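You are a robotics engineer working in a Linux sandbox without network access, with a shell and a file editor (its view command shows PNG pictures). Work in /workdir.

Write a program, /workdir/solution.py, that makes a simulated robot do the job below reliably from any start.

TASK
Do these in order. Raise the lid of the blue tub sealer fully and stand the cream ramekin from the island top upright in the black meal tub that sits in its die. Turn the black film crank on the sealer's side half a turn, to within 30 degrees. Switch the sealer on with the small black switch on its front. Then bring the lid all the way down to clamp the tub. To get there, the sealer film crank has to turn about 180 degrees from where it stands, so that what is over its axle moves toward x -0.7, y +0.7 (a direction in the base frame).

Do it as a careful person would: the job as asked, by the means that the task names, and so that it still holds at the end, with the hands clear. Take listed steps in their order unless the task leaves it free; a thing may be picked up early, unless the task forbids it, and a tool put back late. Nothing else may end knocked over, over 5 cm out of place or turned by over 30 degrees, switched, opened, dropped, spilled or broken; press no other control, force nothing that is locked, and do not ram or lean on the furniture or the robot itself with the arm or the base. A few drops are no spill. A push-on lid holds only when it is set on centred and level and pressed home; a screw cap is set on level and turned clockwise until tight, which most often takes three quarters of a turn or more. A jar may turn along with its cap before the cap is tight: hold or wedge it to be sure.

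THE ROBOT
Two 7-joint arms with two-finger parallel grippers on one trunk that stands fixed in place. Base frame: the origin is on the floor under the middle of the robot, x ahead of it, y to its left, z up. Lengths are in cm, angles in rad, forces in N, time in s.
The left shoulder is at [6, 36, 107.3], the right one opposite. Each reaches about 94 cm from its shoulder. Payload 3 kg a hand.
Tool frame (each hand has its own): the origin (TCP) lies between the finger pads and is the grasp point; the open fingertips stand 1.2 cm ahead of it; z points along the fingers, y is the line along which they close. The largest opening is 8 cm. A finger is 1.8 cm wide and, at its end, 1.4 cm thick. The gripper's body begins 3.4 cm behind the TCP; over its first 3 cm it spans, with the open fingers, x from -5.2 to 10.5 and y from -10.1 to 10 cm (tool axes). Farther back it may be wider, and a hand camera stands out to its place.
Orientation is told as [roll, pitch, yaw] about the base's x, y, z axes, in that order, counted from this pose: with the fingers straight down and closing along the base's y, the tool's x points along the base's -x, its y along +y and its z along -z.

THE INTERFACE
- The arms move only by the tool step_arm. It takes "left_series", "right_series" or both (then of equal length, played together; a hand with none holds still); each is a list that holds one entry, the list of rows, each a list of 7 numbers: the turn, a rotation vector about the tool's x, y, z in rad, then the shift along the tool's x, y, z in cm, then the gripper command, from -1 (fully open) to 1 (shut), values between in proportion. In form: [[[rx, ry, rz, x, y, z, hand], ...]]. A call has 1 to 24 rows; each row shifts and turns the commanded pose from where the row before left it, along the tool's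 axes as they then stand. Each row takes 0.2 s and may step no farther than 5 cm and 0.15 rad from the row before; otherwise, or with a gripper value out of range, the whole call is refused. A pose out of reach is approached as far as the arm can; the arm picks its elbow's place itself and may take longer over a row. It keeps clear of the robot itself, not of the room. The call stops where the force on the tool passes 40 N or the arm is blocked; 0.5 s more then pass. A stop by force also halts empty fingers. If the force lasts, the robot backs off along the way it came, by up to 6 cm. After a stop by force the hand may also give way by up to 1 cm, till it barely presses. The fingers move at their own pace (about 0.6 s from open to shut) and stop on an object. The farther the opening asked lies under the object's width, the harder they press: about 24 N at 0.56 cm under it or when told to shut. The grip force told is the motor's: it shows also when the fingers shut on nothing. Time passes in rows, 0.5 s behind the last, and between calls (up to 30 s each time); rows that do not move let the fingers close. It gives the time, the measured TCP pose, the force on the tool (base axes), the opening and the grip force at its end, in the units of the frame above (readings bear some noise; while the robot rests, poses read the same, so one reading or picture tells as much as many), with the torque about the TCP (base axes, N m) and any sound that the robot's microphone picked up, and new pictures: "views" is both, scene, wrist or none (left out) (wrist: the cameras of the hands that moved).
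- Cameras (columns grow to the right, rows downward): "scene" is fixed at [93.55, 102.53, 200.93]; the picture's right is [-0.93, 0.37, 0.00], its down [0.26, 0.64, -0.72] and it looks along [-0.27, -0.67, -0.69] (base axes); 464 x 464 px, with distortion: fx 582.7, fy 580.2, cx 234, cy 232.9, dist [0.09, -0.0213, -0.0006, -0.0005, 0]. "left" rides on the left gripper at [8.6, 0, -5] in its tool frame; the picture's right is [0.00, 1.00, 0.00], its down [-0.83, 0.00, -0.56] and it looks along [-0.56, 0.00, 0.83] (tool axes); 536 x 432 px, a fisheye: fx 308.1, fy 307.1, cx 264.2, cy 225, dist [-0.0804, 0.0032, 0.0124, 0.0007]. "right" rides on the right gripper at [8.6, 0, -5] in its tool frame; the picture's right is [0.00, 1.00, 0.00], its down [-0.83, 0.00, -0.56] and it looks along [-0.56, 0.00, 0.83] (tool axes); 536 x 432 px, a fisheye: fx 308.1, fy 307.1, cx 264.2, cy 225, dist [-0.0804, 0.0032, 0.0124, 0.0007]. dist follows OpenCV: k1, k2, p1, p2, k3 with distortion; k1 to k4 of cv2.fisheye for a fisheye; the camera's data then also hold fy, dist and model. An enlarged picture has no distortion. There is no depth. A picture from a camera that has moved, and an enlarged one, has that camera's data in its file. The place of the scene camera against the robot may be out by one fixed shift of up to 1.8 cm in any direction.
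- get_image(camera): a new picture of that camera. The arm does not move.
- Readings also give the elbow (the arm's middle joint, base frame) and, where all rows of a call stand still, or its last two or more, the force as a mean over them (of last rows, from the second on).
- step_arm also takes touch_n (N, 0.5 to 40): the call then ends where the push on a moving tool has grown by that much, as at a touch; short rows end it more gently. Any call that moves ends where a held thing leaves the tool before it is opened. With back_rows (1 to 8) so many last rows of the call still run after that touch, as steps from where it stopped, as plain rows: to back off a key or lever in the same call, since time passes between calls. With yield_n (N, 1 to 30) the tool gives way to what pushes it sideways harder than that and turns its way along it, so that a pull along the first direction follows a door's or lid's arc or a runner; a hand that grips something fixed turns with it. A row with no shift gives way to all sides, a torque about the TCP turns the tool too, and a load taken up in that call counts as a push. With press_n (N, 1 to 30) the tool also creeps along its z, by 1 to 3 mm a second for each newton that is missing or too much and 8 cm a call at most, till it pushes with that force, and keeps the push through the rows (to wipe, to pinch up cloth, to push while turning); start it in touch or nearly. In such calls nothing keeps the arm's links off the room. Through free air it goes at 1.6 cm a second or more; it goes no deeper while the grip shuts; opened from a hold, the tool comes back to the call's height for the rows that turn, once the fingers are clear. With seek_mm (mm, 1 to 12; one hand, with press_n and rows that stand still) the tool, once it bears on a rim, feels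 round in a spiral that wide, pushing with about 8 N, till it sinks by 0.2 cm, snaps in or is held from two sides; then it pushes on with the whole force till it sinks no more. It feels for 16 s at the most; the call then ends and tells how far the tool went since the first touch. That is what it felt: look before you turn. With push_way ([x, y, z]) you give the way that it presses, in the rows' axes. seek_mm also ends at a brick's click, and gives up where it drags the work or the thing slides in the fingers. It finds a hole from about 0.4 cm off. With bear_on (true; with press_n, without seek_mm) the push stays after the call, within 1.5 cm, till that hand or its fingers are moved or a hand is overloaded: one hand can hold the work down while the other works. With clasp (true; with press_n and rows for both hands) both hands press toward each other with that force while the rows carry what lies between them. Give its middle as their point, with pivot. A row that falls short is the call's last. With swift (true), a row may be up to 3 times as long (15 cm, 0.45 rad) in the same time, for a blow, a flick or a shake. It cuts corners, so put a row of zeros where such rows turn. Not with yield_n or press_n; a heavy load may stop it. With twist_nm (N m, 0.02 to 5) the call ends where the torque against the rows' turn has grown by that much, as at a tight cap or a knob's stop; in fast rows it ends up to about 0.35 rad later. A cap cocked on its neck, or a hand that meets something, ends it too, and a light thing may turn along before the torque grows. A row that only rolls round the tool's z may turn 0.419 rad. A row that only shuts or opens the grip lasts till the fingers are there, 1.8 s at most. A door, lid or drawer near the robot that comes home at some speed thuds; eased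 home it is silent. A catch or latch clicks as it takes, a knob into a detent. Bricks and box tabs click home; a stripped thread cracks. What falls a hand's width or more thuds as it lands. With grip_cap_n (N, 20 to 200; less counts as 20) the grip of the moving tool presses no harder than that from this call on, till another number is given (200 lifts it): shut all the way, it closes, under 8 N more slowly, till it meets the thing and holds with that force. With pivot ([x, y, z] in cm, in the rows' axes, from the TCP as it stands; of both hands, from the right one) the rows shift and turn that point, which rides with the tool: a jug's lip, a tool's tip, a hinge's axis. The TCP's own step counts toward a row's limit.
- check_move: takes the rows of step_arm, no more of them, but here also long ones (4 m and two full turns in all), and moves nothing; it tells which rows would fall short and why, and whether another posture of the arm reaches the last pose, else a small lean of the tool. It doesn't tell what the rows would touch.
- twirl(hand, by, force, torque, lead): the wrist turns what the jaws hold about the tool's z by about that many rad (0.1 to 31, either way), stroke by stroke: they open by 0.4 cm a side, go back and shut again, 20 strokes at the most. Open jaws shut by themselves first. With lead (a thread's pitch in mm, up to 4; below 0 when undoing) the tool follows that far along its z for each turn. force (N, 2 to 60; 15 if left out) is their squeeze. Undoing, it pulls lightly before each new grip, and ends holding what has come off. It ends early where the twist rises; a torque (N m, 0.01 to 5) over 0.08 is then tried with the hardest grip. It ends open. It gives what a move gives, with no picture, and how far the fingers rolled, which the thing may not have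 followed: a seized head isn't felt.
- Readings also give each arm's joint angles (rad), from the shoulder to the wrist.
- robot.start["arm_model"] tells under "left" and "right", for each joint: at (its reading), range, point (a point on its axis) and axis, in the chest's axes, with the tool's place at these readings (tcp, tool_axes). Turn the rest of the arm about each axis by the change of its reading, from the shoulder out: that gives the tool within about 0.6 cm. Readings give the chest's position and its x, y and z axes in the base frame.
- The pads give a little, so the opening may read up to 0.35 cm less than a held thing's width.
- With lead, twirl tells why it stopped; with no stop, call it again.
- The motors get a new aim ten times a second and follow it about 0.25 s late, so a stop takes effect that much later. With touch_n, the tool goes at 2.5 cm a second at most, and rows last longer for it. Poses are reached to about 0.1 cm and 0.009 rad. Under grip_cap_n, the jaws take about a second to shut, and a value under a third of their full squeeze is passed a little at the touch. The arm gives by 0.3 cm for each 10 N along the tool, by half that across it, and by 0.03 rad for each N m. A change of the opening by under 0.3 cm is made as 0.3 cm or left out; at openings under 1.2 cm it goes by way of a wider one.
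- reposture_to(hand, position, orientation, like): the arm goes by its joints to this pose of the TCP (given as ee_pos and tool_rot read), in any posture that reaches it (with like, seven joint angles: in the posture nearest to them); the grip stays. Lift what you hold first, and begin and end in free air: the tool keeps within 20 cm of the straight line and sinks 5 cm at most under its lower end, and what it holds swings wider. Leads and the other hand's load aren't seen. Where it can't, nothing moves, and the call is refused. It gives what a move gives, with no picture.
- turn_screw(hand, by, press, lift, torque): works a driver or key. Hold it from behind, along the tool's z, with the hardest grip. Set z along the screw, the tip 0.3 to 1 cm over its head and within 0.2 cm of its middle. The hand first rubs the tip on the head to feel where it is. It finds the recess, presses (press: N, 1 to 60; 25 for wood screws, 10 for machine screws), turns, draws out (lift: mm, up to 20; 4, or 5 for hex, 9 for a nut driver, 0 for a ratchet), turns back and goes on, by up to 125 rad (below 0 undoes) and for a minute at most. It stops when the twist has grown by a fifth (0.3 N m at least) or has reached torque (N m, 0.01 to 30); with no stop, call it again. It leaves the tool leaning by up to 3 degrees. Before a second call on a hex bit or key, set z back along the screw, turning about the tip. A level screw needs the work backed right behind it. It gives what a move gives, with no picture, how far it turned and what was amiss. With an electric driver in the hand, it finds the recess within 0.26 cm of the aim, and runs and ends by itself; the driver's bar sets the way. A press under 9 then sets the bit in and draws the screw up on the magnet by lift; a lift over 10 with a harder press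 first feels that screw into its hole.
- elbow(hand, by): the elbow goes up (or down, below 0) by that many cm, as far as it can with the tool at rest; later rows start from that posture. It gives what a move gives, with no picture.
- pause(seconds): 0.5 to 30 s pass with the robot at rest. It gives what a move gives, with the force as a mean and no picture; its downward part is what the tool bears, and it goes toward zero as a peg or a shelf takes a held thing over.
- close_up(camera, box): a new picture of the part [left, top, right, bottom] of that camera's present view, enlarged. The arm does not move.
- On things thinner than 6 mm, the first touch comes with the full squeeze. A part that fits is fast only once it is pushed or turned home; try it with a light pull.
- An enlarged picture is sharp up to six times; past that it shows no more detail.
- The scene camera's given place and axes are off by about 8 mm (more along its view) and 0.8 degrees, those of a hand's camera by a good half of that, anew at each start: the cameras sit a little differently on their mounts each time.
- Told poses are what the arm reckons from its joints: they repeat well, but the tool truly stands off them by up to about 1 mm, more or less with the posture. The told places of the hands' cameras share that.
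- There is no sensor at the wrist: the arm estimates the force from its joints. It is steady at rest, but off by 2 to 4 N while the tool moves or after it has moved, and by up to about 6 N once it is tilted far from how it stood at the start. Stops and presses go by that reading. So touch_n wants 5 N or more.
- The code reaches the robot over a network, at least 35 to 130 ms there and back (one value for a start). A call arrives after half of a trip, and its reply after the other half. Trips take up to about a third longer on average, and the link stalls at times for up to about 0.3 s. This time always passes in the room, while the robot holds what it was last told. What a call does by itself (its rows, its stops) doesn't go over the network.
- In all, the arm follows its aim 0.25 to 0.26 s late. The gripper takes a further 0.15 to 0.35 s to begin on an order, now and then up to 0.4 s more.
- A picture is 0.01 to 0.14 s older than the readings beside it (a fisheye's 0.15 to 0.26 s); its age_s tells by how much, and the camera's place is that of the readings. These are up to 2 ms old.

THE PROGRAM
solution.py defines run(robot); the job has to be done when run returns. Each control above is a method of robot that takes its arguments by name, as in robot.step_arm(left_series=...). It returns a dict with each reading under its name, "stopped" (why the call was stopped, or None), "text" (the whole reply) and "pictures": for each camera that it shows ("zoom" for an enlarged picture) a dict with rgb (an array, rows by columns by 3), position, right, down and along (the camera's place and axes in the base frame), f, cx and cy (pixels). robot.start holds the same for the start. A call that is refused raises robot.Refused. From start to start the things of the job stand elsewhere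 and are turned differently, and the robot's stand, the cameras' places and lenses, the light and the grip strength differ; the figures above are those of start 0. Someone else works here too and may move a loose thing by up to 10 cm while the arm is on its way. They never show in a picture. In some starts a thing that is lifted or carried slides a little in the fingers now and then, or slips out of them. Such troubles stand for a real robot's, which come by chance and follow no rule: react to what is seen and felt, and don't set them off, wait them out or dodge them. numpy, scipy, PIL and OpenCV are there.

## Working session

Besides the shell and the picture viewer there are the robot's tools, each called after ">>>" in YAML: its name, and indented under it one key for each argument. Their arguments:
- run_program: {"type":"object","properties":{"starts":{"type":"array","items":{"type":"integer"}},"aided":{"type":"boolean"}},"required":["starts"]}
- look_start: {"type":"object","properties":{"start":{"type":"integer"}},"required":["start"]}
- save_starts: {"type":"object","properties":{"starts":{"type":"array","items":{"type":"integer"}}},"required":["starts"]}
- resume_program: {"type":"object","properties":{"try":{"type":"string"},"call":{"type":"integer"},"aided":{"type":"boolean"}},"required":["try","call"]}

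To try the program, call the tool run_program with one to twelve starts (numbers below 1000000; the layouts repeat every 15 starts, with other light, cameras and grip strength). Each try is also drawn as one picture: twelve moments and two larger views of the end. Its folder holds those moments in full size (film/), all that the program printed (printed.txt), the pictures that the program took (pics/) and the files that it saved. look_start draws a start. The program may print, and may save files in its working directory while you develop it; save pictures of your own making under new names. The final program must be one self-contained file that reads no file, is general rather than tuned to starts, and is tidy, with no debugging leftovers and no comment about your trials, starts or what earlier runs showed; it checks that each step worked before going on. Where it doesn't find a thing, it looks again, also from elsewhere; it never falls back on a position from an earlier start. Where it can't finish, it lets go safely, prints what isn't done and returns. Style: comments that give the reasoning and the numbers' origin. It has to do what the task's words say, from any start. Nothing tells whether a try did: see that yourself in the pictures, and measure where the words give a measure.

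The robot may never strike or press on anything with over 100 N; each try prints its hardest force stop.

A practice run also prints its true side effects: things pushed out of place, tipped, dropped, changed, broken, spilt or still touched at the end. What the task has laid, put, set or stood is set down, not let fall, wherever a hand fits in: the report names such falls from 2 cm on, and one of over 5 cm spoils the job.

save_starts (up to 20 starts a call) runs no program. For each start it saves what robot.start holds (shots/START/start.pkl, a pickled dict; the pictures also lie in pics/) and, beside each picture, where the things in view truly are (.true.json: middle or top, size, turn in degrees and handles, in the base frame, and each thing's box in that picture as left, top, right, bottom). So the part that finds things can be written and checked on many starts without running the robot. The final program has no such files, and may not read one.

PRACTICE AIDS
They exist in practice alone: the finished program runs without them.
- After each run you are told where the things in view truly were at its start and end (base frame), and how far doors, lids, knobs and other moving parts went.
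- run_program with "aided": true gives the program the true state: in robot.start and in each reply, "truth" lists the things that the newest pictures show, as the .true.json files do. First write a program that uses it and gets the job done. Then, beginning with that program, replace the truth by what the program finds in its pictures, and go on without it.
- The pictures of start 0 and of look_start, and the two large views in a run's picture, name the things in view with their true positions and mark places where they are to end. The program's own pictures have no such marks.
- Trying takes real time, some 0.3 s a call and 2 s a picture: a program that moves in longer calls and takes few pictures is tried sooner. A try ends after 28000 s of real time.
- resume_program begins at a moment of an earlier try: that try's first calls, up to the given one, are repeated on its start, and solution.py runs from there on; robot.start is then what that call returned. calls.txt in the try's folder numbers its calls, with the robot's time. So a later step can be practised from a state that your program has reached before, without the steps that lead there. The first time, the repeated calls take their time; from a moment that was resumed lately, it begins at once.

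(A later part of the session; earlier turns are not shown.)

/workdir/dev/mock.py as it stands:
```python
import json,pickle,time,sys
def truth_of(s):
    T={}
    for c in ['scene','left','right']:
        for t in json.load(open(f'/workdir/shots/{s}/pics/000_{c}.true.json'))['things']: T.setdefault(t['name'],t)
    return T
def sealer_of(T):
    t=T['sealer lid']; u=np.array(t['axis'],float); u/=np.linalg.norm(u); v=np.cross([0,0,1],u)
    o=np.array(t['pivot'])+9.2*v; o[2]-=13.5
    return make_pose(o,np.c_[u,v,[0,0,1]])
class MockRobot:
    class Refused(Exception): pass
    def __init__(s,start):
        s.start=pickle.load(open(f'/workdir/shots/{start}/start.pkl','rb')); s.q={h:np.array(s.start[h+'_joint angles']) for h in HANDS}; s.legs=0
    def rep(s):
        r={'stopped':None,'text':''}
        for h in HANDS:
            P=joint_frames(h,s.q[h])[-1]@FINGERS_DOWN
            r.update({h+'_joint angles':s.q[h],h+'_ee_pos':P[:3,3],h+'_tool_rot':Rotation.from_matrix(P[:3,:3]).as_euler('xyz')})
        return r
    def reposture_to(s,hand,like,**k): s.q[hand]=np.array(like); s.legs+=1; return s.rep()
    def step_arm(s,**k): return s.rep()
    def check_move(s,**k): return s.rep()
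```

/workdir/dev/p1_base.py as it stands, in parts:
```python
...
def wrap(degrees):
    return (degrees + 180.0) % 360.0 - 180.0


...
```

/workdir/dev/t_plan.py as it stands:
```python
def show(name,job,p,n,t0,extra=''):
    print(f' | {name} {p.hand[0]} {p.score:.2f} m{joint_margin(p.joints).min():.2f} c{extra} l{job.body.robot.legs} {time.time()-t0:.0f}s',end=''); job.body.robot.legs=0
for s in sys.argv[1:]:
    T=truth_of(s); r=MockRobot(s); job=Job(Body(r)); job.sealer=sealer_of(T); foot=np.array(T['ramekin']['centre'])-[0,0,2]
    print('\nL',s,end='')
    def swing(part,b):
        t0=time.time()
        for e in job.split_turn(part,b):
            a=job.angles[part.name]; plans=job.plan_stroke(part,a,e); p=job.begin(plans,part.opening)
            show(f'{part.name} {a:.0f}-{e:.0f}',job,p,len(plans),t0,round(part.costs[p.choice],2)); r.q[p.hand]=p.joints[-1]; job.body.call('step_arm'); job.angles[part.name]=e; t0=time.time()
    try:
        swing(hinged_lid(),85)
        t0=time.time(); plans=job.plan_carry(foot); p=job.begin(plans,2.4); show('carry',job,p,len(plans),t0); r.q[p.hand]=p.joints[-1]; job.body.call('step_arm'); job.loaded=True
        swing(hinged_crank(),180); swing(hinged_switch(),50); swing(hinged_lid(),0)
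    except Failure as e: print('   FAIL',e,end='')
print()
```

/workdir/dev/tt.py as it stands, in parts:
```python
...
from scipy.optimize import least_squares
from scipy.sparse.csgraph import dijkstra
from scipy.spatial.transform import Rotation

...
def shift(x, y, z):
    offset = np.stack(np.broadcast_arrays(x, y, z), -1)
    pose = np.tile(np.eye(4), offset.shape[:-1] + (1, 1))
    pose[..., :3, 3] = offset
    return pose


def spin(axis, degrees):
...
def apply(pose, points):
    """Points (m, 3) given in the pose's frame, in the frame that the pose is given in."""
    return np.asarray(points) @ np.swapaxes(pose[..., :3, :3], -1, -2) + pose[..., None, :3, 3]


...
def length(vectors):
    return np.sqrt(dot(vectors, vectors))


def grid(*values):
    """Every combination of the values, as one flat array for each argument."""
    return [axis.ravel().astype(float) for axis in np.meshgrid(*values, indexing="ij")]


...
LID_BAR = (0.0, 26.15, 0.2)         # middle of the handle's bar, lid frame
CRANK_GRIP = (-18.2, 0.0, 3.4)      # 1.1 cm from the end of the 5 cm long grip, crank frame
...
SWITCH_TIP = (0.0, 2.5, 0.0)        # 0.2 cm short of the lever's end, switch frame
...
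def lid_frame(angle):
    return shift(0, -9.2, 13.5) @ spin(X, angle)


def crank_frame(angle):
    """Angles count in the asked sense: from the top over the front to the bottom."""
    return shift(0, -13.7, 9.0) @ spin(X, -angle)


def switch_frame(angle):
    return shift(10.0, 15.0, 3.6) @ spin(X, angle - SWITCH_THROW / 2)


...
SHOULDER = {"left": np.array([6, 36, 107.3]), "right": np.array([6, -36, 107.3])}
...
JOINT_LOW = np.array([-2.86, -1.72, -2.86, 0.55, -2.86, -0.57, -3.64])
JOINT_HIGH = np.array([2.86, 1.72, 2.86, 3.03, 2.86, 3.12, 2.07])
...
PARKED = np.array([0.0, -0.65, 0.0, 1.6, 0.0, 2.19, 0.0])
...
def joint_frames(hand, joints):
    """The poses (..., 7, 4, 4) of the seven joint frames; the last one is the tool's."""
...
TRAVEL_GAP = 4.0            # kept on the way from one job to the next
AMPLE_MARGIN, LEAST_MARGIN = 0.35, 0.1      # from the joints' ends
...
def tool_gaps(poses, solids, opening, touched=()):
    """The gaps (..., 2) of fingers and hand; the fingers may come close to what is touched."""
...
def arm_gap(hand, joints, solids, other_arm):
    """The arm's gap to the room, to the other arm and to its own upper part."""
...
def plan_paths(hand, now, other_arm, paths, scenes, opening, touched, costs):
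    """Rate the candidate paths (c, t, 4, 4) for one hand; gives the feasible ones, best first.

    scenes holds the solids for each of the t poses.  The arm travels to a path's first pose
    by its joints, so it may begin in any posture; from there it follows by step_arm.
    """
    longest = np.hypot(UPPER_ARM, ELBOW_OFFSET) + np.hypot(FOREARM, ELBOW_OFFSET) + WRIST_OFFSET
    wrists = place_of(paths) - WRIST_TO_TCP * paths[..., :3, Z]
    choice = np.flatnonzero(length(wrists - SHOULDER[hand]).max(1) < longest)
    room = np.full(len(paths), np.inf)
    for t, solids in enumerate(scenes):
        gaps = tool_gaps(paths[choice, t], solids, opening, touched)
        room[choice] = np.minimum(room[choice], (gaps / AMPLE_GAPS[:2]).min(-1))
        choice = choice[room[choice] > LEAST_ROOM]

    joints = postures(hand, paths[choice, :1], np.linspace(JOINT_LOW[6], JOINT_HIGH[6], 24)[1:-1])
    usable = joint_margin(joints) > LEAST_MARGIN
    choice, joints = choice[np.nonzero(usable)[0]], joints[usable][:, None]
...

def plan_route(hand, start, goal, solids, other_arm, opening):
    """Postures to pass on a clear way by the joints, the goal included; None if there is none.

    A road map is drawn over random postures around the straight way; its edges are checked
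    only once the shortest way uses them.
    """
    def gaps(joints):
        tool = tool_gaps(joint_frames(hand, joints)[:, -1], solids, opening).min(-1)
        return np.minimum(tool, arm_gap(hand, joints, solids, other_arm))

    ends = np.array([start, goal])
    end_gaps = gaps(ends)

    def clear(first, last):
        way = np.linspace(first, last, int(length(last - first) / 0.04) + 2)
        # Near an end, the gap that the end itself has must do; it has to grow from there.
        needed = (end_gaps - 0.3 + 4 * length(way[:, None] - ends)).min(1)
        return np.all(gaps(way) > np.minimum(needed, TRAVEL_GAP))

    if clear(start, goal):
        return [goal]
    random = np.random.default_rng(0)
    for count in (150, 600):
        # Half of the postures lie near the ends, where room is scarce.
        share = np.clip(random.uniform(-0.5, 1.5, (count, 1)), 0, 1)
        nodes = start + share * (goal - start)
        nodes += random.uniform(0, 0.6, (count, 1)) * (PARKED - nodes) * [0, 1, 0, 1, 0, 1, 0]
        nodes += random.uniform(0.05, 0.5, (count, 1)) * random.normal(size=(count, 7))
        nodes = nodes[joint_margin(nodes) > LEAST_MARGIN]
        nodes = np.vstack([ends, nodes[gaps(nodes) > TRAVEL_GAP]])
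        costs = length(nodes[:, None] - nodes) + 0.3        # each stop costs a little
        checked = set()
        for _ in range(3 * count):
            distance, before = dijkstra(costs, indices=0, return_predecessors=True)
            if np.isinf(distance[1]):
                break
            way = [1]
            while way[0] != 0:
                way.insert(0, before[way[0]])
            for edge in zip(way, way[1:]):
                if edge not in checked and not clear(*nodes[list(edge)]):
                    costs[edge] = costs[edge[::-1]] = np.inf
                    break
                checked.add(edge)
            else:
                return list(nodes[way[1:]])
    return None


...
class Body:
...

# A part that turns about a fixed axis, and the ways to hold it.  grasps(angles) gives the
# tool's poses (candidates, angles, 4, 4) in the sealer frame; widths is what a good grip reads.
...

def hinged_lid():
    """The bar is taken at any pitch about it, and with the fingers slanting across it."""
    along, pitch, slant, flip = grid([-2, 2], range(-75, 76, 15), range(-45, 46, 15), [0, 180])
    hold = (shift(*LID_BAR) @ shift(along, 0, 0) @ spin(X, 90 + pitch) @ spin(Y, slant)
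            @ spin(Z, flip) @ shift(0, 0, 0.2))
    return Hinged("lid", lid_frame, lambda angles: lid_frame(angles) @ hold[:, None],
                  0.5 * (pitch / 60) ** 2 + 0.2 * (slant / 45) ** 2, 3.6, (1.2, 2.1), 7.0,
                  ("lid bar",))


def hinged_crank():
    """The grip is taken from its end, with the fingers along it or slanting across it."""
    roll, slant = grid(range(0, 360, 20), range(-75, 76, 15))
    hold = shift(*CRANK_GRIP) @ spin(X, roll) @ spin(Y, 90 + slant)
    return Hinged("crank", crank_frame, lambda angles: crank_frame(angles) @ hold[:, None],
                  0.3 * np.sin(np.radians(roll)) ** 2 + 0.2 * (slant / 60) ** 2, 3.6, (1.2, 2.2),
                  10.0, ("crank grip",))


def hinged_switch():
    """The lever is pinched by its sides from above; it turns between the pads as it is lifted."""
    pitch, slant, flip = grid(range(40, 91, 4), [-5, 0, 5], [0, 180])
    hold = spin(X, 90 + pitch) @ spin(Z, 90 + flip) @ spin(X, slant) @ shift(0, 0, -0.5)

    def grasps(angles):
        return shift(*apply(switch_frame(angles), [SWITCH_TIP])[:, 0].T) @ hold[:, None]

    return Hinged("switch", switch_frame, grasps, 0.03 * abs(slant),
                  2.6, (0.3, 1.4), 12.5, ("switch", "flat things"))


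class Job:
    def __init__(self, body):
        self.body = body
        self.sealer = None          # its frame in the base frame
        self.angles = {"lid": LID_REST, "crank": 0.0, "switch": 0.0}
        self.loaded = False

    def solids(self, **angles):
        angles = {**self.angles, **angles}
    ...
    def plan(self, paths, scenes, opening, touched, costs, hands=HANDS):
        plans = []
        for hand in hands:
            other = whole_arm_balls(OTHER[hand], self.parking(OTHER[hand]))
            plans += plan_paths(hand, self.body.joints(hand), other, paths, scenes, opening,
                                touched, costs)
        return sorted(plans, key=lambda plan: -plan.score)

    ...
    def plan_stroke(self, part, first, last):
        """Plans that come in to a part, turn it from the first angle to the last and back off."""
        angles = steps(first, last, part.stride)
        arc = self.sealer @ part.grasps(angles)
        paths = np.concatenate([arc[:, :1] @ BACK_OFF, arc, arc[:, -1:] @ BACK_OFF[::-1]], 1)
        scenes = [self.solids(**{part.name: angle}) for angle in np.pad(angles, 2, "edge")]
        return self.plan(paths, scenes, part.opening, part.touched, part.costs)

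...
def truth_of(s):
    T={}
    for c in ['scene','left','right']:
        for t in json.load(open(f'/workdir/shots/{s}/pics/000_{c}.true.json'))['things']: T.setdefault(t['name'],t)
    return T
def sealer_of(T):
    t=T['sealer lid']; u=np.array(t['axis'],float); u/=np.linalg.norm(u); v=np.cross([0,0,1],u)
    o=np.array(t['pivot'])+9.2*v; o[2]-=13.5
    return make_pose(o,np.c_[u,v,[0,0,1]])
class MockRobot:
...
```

View /workdir/pics/m.png

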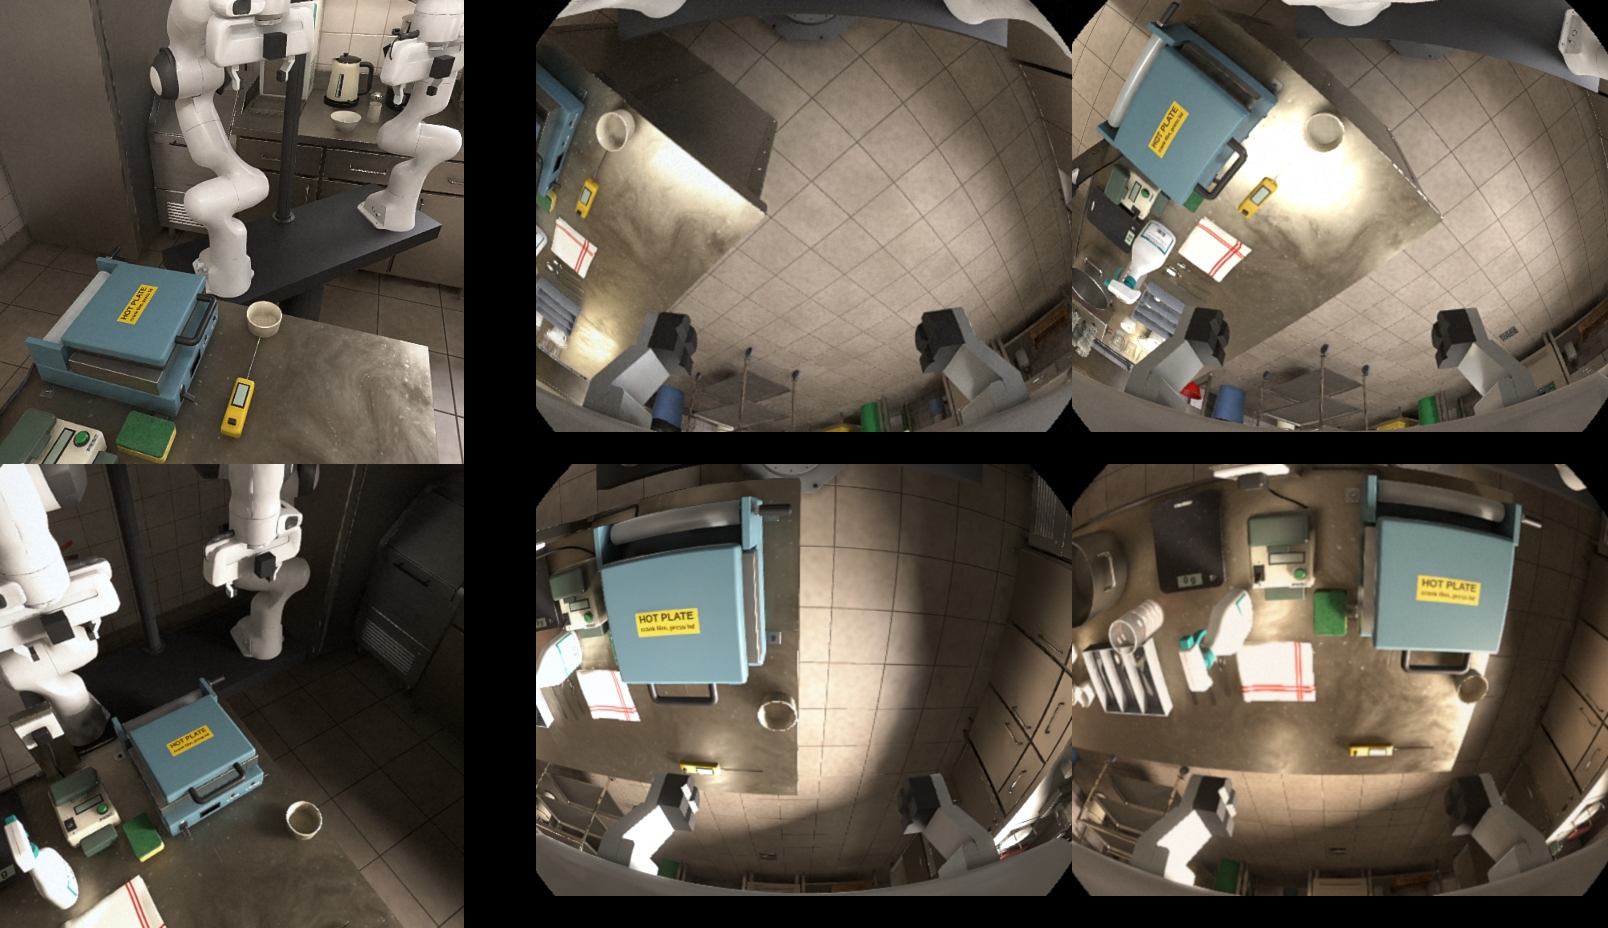

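```bash
cd /workdir/dev; cat > t_dbg.py <<'E'
for s in sys.argv[1:]:
    T=truth_of(s); r=MockRobot(s); job=Job(Body(r)); job.sealer=sealer_of(T); job.angles['lid']=85; job.loaded=True
    R=list(range(0,360,15)); S=list(range(-90,91,15))
    roll, slant = grid(R,S)
    for ang in (0,90,135,180):
        g=apply(crank_frame(ang),[CRANK_GRIP])[0]
        pose=job.sealer@shift(*g)@spin(X,roll)@spin(Y,90+slant)
        paths=pose[:,None]@shift(0,0,np.array([-3.5,0]))
        best=np.zeros(len(roll))
        for i in range(len(roll)):
            try: P=job.plan(paths[i:i+1],[job.solids(crank=ang)]*2,3.6,("crank grip",),np.zeros(1),hands=['right'])
            except Exception as e: P=[]
            if P: best[i]=P[0].score
        print('angle',ang,'rows slant, cols roll'); print('    ',' '.join(f'{x:3d}' for x in R))
        for j,sl in enumerate(S): print(f'{sl:4d}',' '.join(f'{x*10:3.0f}' if x else '  .' for x in best.reshape(len(R),len(S))[:,j]))
E
cat p1_base.py p2_arm.py p3_plan.py p5_body.py p6_job.py mock.py t_dbg.py > tt.py; python3 -W ignore tt.py 4
```

```text
angle 0 rows slant, cols roll
       0  15  30  45  60  75  90 105 120 135 150 165 180 195 210 225 240 255 270 285 300 315 330 345
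 -90   .   .   .   .   .   .   .   .   .   .   .   .  16  13   .  24  21  25  23   .   .   .   .   .
 -75   .   .   .   .   .   .   .   .   .   .   .   .  15   .  23  24  26  27  24   .   .   .   .   .
 -60   .   .   .   .   .   .   .   .   .   .   .   .   .  21  25  27  27  27  23  15   .   .   .   .
 -45   .   .   .   .   .   .   .   .   .   .   .  20   .   .  22  23  27  27  21   .   .   .   .   .
 -30   .   .   .   .   .   .   .   .   .   .   .  14   .   .   .  21  22  23  22   .   .   9   .   .
 -15   .   .   .   .   .   .   .   .   .   .   .   .   .   .   .   .   .   .   .   .   .   .   .   .
   0   .   .   .   .   .   .   .   .   .   .   .   .   .   .   .   .   .   .   .   .   .   .   .   .
  15   .   .   .   .   .   .   .   .   .   .   .   .   .   .   .   .   .   .   .   .   .   .   .   .
  30   .   .   .  20  23  24  25  25  25  24  23  16   .   .   .   .   .   .   .   .   .   .   .  13
  45   .   .  21  25  27  28  27  27  27  26  25  18  11   .   .   .   .   .   .   .   .   .   .  20
  60   .  21  25  27  28  28  28  19   .   .   .   .   .   .   .   .   .   .   .   .   .   .  21   .
  75   .  23  27  28  28  28  27   .   .   .   .   .   .   .   .   .   .   .   .   .   .  21   .   .
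  90  17  27  28  23  20  20  18   .   .   .   .   .   .   .   .   .   .   .   .   .   .   .   .   .
angle 90 rows slant, cols roll
       0  15  30  45  60  75  90 105 120 135 150 165 180 195 210 225 240 255 270 285 300 315 330 345
 -90   .   .   .   .   .   .   .   .   .   .   .   .   .   .   .   .   .   .   .   .   .   .   .   .
 -75   .   .   .   .   .   .   .   .   .   .   .   .   .   .   .   .   .   .   .   .   .   .   .   .
 -60   .   .   .   .   .   .   .   .   .   .   .   .   .   .  21  17   .   .   .   .   .   .   .   .
 -45   .   .   .   .   .   .   .   .   .   .   .   .  18   .   .  20  24   .   .   .   .   .   .   .
 -30   .   .   .   .   .   .   .   .   .   .   .   .   .   .   .   .   .   .   .   .   .   .   .   .
 -15   .   .   .   .   .   .   .   .   .   .   .   .   .   .   .   .   .   .   .   .   .   .   .   .
   0   .   .   .   .   .   .   .   .   .   .   .   .   .   .   .   .   .   .   .   .   .   .   .   .
  15   .   .   .   .   .   .   .   .   .   .   .   .   .   .   .   .   .   .   .   .   .   .   .   .
  30   .   .   .   .  19   .   .   .   .   .  17  20   .   .   .   .   .   .   .   .   .   .   .   .
  45   .   .   .  21  24   .   .   .   .   .   .   .   .   .   .   .   .   .   .   .   .   .   .   .
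  60   .   .  21  25  26   .   .   .   .   .   .   .   .   .   .   .   .   .   .   .   .   .   .  19
  75   .   .  17  20   .   .   .   .   .   .   .   .   .   .   .   .   .   .   .   .   .   9   .   .
  90   .   .   .   .   .   .   .   .   .   .   .   .   .   .   .   .   .   .   .   .   .   .   .   .
angle 135 rows slant, cols roll
       0  15  30  45  60  75  90 105 120 135 150 165 180 195 210 225 240 255 270 285 300 315 330 345
 -90   .   .   .   .   .   .   .   .   .   .   .   .   .   .   .   .   .   .   .   .   .   .   .   .
 -75   .   .   .   .   .   .   .   .   .   .   .   .   .   .   .   .   .   .   .   .   .   .   .   .
 -60   .   .   .   .   .   .   .   .   .   .   .   .   .   .   .   .   .   .   .   .   .   .   .   .
 -45   .   .   .   .   .   .   .   .   .   .   .   .  19   .   .  21   .   .   .   .   .   .   .   .
 -30   .   .   .   .   .   .   .   .   .   .   .   .   .   .   .   .   .   .   .   .   .   .   .   .
 -15   .   .   .   .   .   .   .   .   .   .   .   .   .   .   .   .   .   .   .   .   .   .   .   .
   0   .   .   .   .   .   .   .   .   .   .   .   .   .   .   .   .   .   .   .   .   .   .   .   .
  15   .   .   .   .   .   .   .   .   9   .   .   .   .   .   .   .   .   .   .   .   .   .   .   .
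  30   .   .   .   .   .   .   .   .   .   .   .   .   .   .   .   .   .   .   .   .   .   .   .   .
  45  19   .   .  20   .   .   .   .   .   .   .   .   .   .   .   .   .   .   .   .   .   .   .   .
  60   .   .  21  24   .   .   .   .   .   .   .   .   .   .   .   .   .   .   .   .   .   .   .  20
  75   .   .   .   .   .   .   .   .   .   .   .   .   .   .   .   .   .   .   .   .   .   .  15   .
  90   .   .   .   .   .   .   .   .   .   .   .   .   .   .   .   .   .   .   .   .   .   .   .   .
angle 180 rows slant, cols roll
       0  15  30  45  60  75  90 105 120 135 150 165 180 195 210 225 240 255 270 285 300 315 330 345
 -90   .   .   .   .   .   .   .   .   .   .   .   .   .   .   .   .   .   .   .   .   .   .   .   .
 -75   .   .   .   .   .   .   .   .   .   .   .   .   .   .   .  21   .   .   .   .   .   .   .   .
 -60   .   .   .   .   .   .   .   .   .   .   .   .   .   .   .  23   .   .   .   .   .   .   .   .
 -45   .   .   .   .   .   .   .   .   .   .   .   8  20   .  21  16   .   .   .   .   .   .   .   .
 -30   .   .   .   .   .   .   .   .   .   .   .   .   .   .   .  14   .   .   .   .   .   .   .   .
 -15   .   .   .   .   .   .   .   .   .   .   .   .   .   .   .   .   9  10  11   .   .   .   .   .
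   0   .   .   .   .   .   .   .   .   .   .   .   .   .   .   .   .   .   .   .   .   .   .   .   .
  15   .   .   .   .   .  10  11  11  11   .   .   .   .   .   .   .   .   .   .   .   .   .   .   .
  30   .   .   .  14   .   .   .   .   .   .   .   .   .   .   .   .   .   .   .   .   .   .   .   .
  45  19   .  21  15   .   .   .   .   .   .   .   .   .   .   .   .   .   .   .   .   .   .   .   8
  60   .   .  23  23   .   .   .   .   .   .   .   .   .   .   .   .   .   .   .   .   .   .   .  20
  75   .   .   .  21   .   .   .   .   .   .   .   .   .   .   .   .   .   .   .   .   .   .   .   .
  90   .   .   .   .   .   .   .   .   .   .   .   .   .   .   .   .   .   .   .   .   .   .   .   .
```

```bash
cd /workdir/dev; python3 - <<'E'
s=open('p3_plan.py').read()
i=s.index('def plan_route')
s=s[:i]+'''def plan_route(hand, start, goal, solids, other_arm, opening):
    """Postures to pass on a clear way by the joints, the goal included; None if there is none.

    Where the straight way is blocked, two trees of postures grow from its ends until they
    meet; the way through them is then pulled tight.
    """
    def gaps(joints):
        tool = tool_gaps(joint_frames(hand, joints)[:, -1], solids, opening).min(-1)
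        return np.minimum(tool, arm_gap(hand, joints, solids, other_arm))

    def between(first, last, stride):
        return np.linspace(first, last, int(length(last - first) / stride) + 2)

    def clear(way):
        # Near an end, the gap that the end itself has must do; it has to grow from there.
        needed = (end_gaps - 0.3 + 4 * length(way[:, None] - ends)).min(1)
        return gaps(way) > np.minimum(needed, TRAVEL_GAP)

    def grow(tree, target):
        """Add a branch that goes toward the target while that is clear; tells if it got there."""
        branch = min(tree, key=lambda branch: length(branch[-1] - target))
        way = between(branch[-1], target, 0.04)
        free = np.argmin(np.append(clear(way), False))
        tree.append(branch + [target if free == len(way) else way[int(0.7 * free)]])
        return free == len(way)

    def tighten(route):
        marks = np.vstack([between(*leg, 0.2)[:-1] for leg in zip(route, route[1:])] + route[-1:])
        route = [marks[0]]
        while len(marks) > 1:
            farthest = next((i for i in range(len(marks) - 1, 1, -1)
                             if clear(between(marks[0], marks[i], 0.04)).all()), 1)
            marks = marks[farthest:]
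            route.append(marks[0])
        return route

    ends = np.array([start, goal])
    end_gaps = gaps(ends)
    trees = [[start]], [[goal]]
    random = np.random.default_rng(0)
    for turn in range(1500):
        mine, other = trees[turn % 2], trees[1 - turn % 2]
        if grow(other, mine[-1][-1]):
            route = trees[0][-1] + trees[1][-1][-2::-1]
            return tighten(tighten(route[::-1])[::-1])[1:]
        # Targets lie about the straight way, drawn toward the folded posture, which is roomy.
        target = start + np.clip(random.uniform(-0.5, 1.5), 0, 1) * (goal - start)
        target += random.uniform(0, 0.6) * (PARKED - target) * [0, 1, 0, 1, 0, 1, 0]
        target += random.uniform(0.05, 0.3 + turn / 1000) * random.normal(size=7)
        grow(other, np.clip(target, JOINT_LOW + LEAST_MARGIN, JOINT_HIGH - LEAST_MARGIN))
    return None
'''
s=s.replace('''    choice = np.flatnonzero(length(wrists - SHOULDER[hand]).max(1) < longest)
''','''    choice = np.flatnonzero((length(wrists - SHOULDER[hand]).max(1) < longest) & (costs < np.inf))
''')
open('p3_plan.py','w').write(s)
s=open('p1_base.py').read()
s=s.replace('from scipy.sparse.csgraph import dijkstra\n','')
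open('p1_base.py','w').write(s)
s=open('p6_job.py').read()
a=s.index('# A part that turns'); b=s.index('class Job')
s=s[:a]+'''# A part that turns about a fixed axis.  grasps(angles) gives the ways to hold it: the tool's
# poses (candidates, angles, 4, 4) in the sealer frame and what speaks against each candidate.
# widths is what a good grip reads.
Hinged = namedtuple("Hinged", "name frame grasps opening widths stride touched")
BACK_OFF = shift(0, 0, np.array([-7.0, -3.5]))


def lid_grasps(angles):
    """The bar is taken at any pitch about it, and with the fingers slanting across it."""
    along, pitch, slant, flip = grid([-2, 2], range(-75, 76, 15), range(-45, 46, 15), [0, 180])
    hold = (shift(*LID_BAR) @ shift(along, 0, 0) @ spin(X, 90 + pitch) @ spin(Y, slant)
            @ spin(Z, flip) @ shift(0, 0, 0.2))
    return lid_frame(angles) @ hold[:, None], 0.5 * (pitch / 60) ** 2 + 0.2 * (slant / 45) ** 2


def crank_grasps(angles):
    """The grip is taken from its end, with the fingers along it or slanting across it.

    The hand best rolls with the crank.  Where it has no room to, the round grip may turn
    between the pads by 45 degrees a stroke, which rolls it 0.7 cm along them at the most.
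    """
    roll, slant, share = grid(range(0, 360, 15), range(-75, 76, 15), [1, 0.5, 0])
    turned = angles - angles[0]
    slip = (1 - share) * abs(turned[-1])
    places = apply(crank_frame(angles), [CRANK_GRIP])[:, 0]
    poses = (shift(*places.T) @ spin(X, roll[:, None] - share[:, None] * turned)
             @ spin(Y, 90 + slant[:, None]))
    costs = 0.2 * np.sin(np.radians(roll + angles[0])) ** 2 + 0.2 * (slant / 60) ** 2 + slip / 100
    return poses, np.where(slip < 50, costs, np.inf)


def switch_grasps(angles):
    """The lever is pinched by its sides from above; it turns between the pads as it is lifted."""
    pitch, slant, flip = grid(range(40, 91, 4), range(-15, 16, 5), [0, 180])
    hold = spin(X, 90 + pitch) @ spin(Z, 90 + flip) @ spin(X, slant) @ shift(0, 0, -0.5)
    places = apply(switch_frame(angles), [SWITCH_TIP])[:, 0]
    return shift(*places.T) @ hold[:, None], 0.03 * abs(slant)


LID = Hinged("lid", lid_frame, lid_grasps, 3.6, (1.2, 2.1), 7.0, ("lid bar",))
CRANK = Hinged("crank", crank_frame, crank_grasps, 3.6, (1.2, 2.2), 10.0, ("crank grip",))
SWITCH = Hinged("switch", switch_frame, switch_grasps, 2.6, (0.3, 1.6), 12.5, ("switch", "flat things"))


'''+s[b:]
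s=s.replace('''        arc = self.sealer @ part.grasps(angles)
''','''        arc, costs = part.grasps(angles)
        arc = self.sealer @ arc
''').replace('part.touched, part.costs)','part.touched, costs)')
open('p6_job.py','w').write(s)
s=open('t_plan.py').read()
s=s.replace('hinged_lid()','LID').replace('hinged_crank()','CRANK').replace('hinged_switch()','SWITCH').replace('round(part.costs[p.choice],2)','round(part.grasps(np.array([a,e]))[1][p.choice],2)')
open('t_plan.py','w').write(s)
E
cat p1_base.py p2_arm.py p3_plan.py p5_body.py p6_job.py mock.py t_plan.py > tt.py; export OMP_NUM_THREADS=1 OPENBLAS_NUM_THREADS=1; (python3 -W ignore tt.py 0 1 3 4 5 6 > o1.txt 2>&1 & python3 -W ignore tt.py 7 8 9 10 12 13 14 > o2.txt 2>&1; wait); cat o1.txt o2.txt
```

```text
L 0 | lid 3-44 l 2.52 m0.75 c0.03 l7 1s | lid 44-85 l 2.15 m0.36 c0.3 l3 0s | carry l 2.00 m0.49 c l3 0s | crank 0-180 r 1.91 m0.36 c0.0 l6 0s | switch 0-50 l 2.44 m0.82 c0.0 l6 0s | lid 85-42 l 2.03 m0.41 c0.3 l3 1s | lid 42-0 l 2.57 m0.70 c0.03 l3 0s
L 1 | lid 3-44 l 2.64 m0.74 c0.03 l5 0s | lid 44-85 l 2.50 m0.62 c0.15 l2 0s | carry l 2.12 m0.76 c l3 1s | crank 0-180 l 2.14 m0.48 c0.06 l5 1s | switch 0-50 l 2.40 m0.54 c0.0 l4 0s | lid 85-42 l 2.47 m0.47 c0.15 l4 0s | lid 42-0 l 2.69 m0.80 c0.03 l4 0s
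L 3 | lid 3-85 r 2.60 m0.68 c0.05 l5 1s | carry r 2.18 m0.63 c l2 0s | crank 0-90 r 2.33 m0.34 c0.25 l3 2s | crank 90-180 r 1.98 m0.27 c0.25 l7 1s | switch 0-50 r 1.70 m0.36 c0.3 l4 2s | lid 85-0 r 2.59 m0.66 c0.05 l3 0s
L 4 | lid 3-85 r 2.64 m0.81 c0.03 l5 1s | carry r 2.01 m0.36 c l4 0s | crank 0-90 r 1.05 m0.10 c0.1 l8 7s | crank 90-180 r 1.22 m0.10 c0.7 l1 0s | switch 0-50 r 2.34 m0.74 c0.0 l8 2s | lid 85-0 r 2.60 m0.70 c0.03 l3 1s
L 5 | lid 3-44 l 2.58 m0.42 c0.03 l7 1s | lid 44-85 l 2.56 m0.34 c0.03 l1 0s | carry l 2.06 m0.39 c l3 1s | crank 0-180 l 1.95 m0.39 c0.05 l5 1s | switch 0-50 l 2.37 m0.55 c0.0 l4 0s | lid 85-42 l 2.48 m0.40 c0.03 l3 1s | lid 42-0 l 2.57 m0.36 c0.12 l2 0s
L 6 | lid 3-44 l 2.58 m0.55 c0.03 l7 1s | lid 44-85 l 2.55 m0.34 c0.03 l1 0s | carry l 1.97 m0.37 c l4 1s | crank 0-180 l 1.94 m0.39 c0.05 l5 1s | switch 0-50 l 2.37 m0.55 c0.0 l4 1s | lid 85-42 l 2.47 m0.53 c0.05 l3 1s | lid 42-0 l 2.66 m0.44 c0.03 l2 0s

L 7 | lid 3-44 l 2.59 m0.58 c0.03 l7 1s | lid 44-85 l 2.61 m0.54 c0.05 l2 0s | carry l 2.12 m0.44 c l3 1s | crank 0-180 l 1.89 m0.25 c0.06 l7 1s | switch 0-50 l 2.44 m0.69 c0.0 l3 1s | lid 85-42 l 2.52 m0.52 c0.05 l3 1s | lid 42-0 l 2.67 m0.47 c0.03 l2 0s
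L 8 | lid 3-85 l 2.49 m0.35 c0.05 l5 0s | carry l 2.15 m0.62 c l2 1s | crank 0-180 l 2.10 m0.34 c0.06 l5 1s | switch 0-50 l 2.34 m0.57 c0.0 l5 1s | lid 85-0 l 2.51 m0.39 c0.05 l3 0s
L 9 | lid 3-44 l 2.55 m0.67 c0.03 l7 1s | lid 44-85 l 2.41 m0.54 c0.15 l3 0s | carry l 1.59 m0.20 c l3 0s | crank 0-180 l 1.77 m0.48 c0.15 l5 1s | switch 0-50 l 2.41 m1.02 c0.0 l5 0s | lid 85-42 l 2.31 m0.41 c0.12 l4 0s | lid 42-0 l 2.58 m0.67 c0.03 l3 0s
L 10 | lid 3-44 l 2.58 m0.48 c0.03 l7 1s | lid 44-85 l 2.63 m0.45 c0.03 l1 0s | carry l 2.07 m0.47 c l3 1s | crank 0-180 l 1.87 m0.25 c0.06 l8 1s | switch 0-50 l 2.42 m0.38 c0.0 l4 0s | lid 85-42 l 2.53 m0.35 c0.03 l4 1s | lid 42-0 l 2.60 m0.42 c0.12 l2 0s
L 12 | lid 3-85 r 2.56 m0.36 c0.05 l5 0s | carry r 1.80 m0.30 c l4 0s | crank 0-90 r 2.31 m0.35 c0.25 l4 2s | crank 90-180 r 1.89 m0.22 c0.25 l3 1s | switch 0-50 r 1.40 m0.25 c0.3 l4 1s | lid 85-0 r 2.52 m0.34 c0.05 l3 0s
L 13 | lid 3-85 r 2.08 m0.43 c0.5 l4 0s | carry l 1.98 m0.64 c l7 0s | crank 0-90 l 2.42 m0.39 c0.25 l4 3s | crank 90-180 r 1.95 m0.45 c0.71 l6 1s | switch 0-50 r 1.72 m0.74 c0.15 l4 0s | lid 85-0 r 1.97 m0.43 c0.5 l4 0s
L 14 | lid 3-44 l 2.50 m0.75 c0.03 l6 1s | lid 44-85 l 1.83 m0.31 c0.5 l3 0s | carry l 1.97 m0.51 c l3 0s | crank 0-180 r 2.04 m0.31 c0.06 l6 0s | switch 0-50 l 2.44 m0.92 c0.0 l6 0s | lid 85-64 l 2.08 m0.36 c0.5 l3 1s | lid 64-42 l 2.61 m0.36 c0.12 l2 0s | lid 42-0 l 2.43 m0.46 c0.03 l3 0s
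```

```bash
cd /workdir/dev; python3 - <<'E'
import json,glob,numpy as np
exec(open('p1_base.py').read()); exec(open('mock.py').read().split('class Mock')[0])
import os
rows=[]
for s in sorted(map(int,os.listdir('../shots'))):
    T=truth_of(s); S=sealer_of(T); I=np.linalg.inv(S)
    f=lambda p: np.round(apply(I,[p])[0],1)
    th=T.get('probe thermometer')
    if s<30: print(s,T['sealer lid']['now'],T['sealer film crank']['now'],f(T['sealer film crank']['handles'][0]),'ram',f(T['ramekin']['centre']),T['ramekin']['size'],'th',th and f(th['centre']),th and round(wrap(th['yaw']-np.degrees(np.arctan2(S[1,0],S[0,0])))), 'yaw',round(np.degrees(np.arctan2(S[1,0],S[0,0])),1))
print(th)
E
```

```text
0 3.0 -0.0 [-17.  -13.7  12.4] ram [-5.6 19.3  2. ] [8.6, 8.6, 4.0] th None None yaw 45.0
1 3.0 -0.0 [-17.  -13.7  12.4] ram [-11.3  31.3   2. ] [8.6, 8.6, 4.0] th None None yaw 0.0
2 3.0 -0.0 [-17.  -13.7  12.4] ram [-8.5 29.4  2. ] [8.6, 8.6, 4.0] th None None yaw 0.0
3 3.0 -0.0 [-17.  -13.7  12.4] ram [-9.3 35.9  2. ] [8.6, 8.6, 4.0] th None None yaw 0.0
4 3.0 -0.0 [-17.  -13.7  12.4] ram [-15.1  26.1   2. ] [8.6, 8.6, 4.0] th None None yaw -45.0
5 3.0 -0.0 [-17.  -13.7  12.4] ram [-8.7 35.7  2. ] [8.6, 8.6, 4.0] th None None yaw 45.0
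6 3.0 -0.0 [-17.  -13.7  12.4] ram [-14.8  30.3   2. ] [8.6, 8.6, 4.0] th None None yaw 45.0
7 3.0 -0.0 [-17.  -13.7  12.4] ram [-0.2 29.3  2. ] [8.6, 8.6, 4.0] th None None yaw 45.0
8 3.0 -0.0 [-17.  -13.7  12.4] ram [-5.4 28.8  2. ] [8.6, 8.6, 4.0] th None None yaw 0.0
9 3.0 -0.0 [-17.  -13.7  12.4] ram [-15.   53.2   2. ] [8.6, 8.6, 4.0] th None None yaw 45.0
10 3.0 -0.0 [-17.  -13.7  12.4] ram [-4.2 32.9  2. ] [8.6, 8.6, 4.0] th None None yaw 45.0
11 3.0 -0.0 [-17.  -13.7  12.4] ram [-6.7 34.4  2. ] [8.6, 8.6, 4.0] th None None yaw 0.0
12 3.0 -0.0 [-17.  -13.7  12.4] ram [ 5.2 34.   2. ] [8.6, 8.6, 4.0] th None None yaw 0.0
13 3.0 -0.0 [-17.  -13.7  12.4] ram [-15.5  29.    2. ] [8.6, 8.6, 4.0] th None None yaw -90.0
14 3.0 -0.0 [-17.  -13.7  12.4] ram [-5.6 22.8  2. ] [8.6, 8.6, 4.0] th None None yaw 45.0
15 3.0 -0.0 [-17.  -13.7  12.4] ram [-5.6 19.3  2. ] [8.6, 8.6, 4.0] th None None yaw 45.0
16 3.0 -0.0 [-17.  -13.7  12.4] ram [-11.3  31.3   2. ] [8.6, 8.6, 4.0] th None None yaw 0.0
17 3.0 -0.0 [-17.  -13.7  12.4] ram [-8.5 29.4  2. ] [8.6, 8.6, 4.0] th None None yaw 0.0
18 3.0 -0.0 [-17.  -13.7  12.4] ram [-9.3 35.9  2. ] [8.6, 8.6, 4.0] th None None yaw 0.0
19 3.0 -0.0 [-17.  -13.7  12.4] ram [-15.  26.   2.] [8.6, 8.6, 4.0] th None None yaw -45.0
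20 3.0 -0.0 [-17.  -13.7  12.4] ram [-8.7 35.7  2. ] [8.6, 8.6, 4.0] th None None yaw 45.0
21 3.0 -0.0 [-17.  -13.7  12.4] ram [-14.8  30.3   2. ] [8.6, 8.6, 4.0] th None None yaw 45.0
22 3.0 -0.0 [-17.  -13.7  12.4] ram [-0.2 29.2  2. ] [8.6, 8.6, 4.0] th None None yaw 45.0
23 3.0 -0.0 [-17.  -13.7  12.4] ram [-5.4 28.8  2. ] [8.6, 8.6, 4.0] th None None yaw 0.0
24 3.0 -0.0 [-17.  -13.7  12.4] ram [-15.   53.2   2. ] [8.6, 8.6, 4.0] th None None yaw 45.0
25 3.0 -0.0 [-17.  -13.7  12.4] ram [-4.2 32.9  2. ] [8.6, 8.6, 4.0] th None None yaw 45.0
26 3.0 -0.0 [-17.  -13.7  12.4] ram [-6.7 34.4  2. ] [8.6, 8.6, 4.0] th None None yaw 0.0
27 3.0 -0.0 [-17.  -13.7  12.4] ram [ 5.2 34.   2. ] [8.6, 8.6, 4.0] th None None yaw 0.0
28 3.0 -0.0 [-17.  -13.7  12.4] ram [-15.5  29.    2. ] [8.6, 8.6, 4.0] th None None yaw -90.0
29 3.0 -0.0 [-17.  -13.7  12.4] ram [-5.7 22.8  2. ] [8.6, 8.6, 4.0] th None None yaw 45.0
None
```

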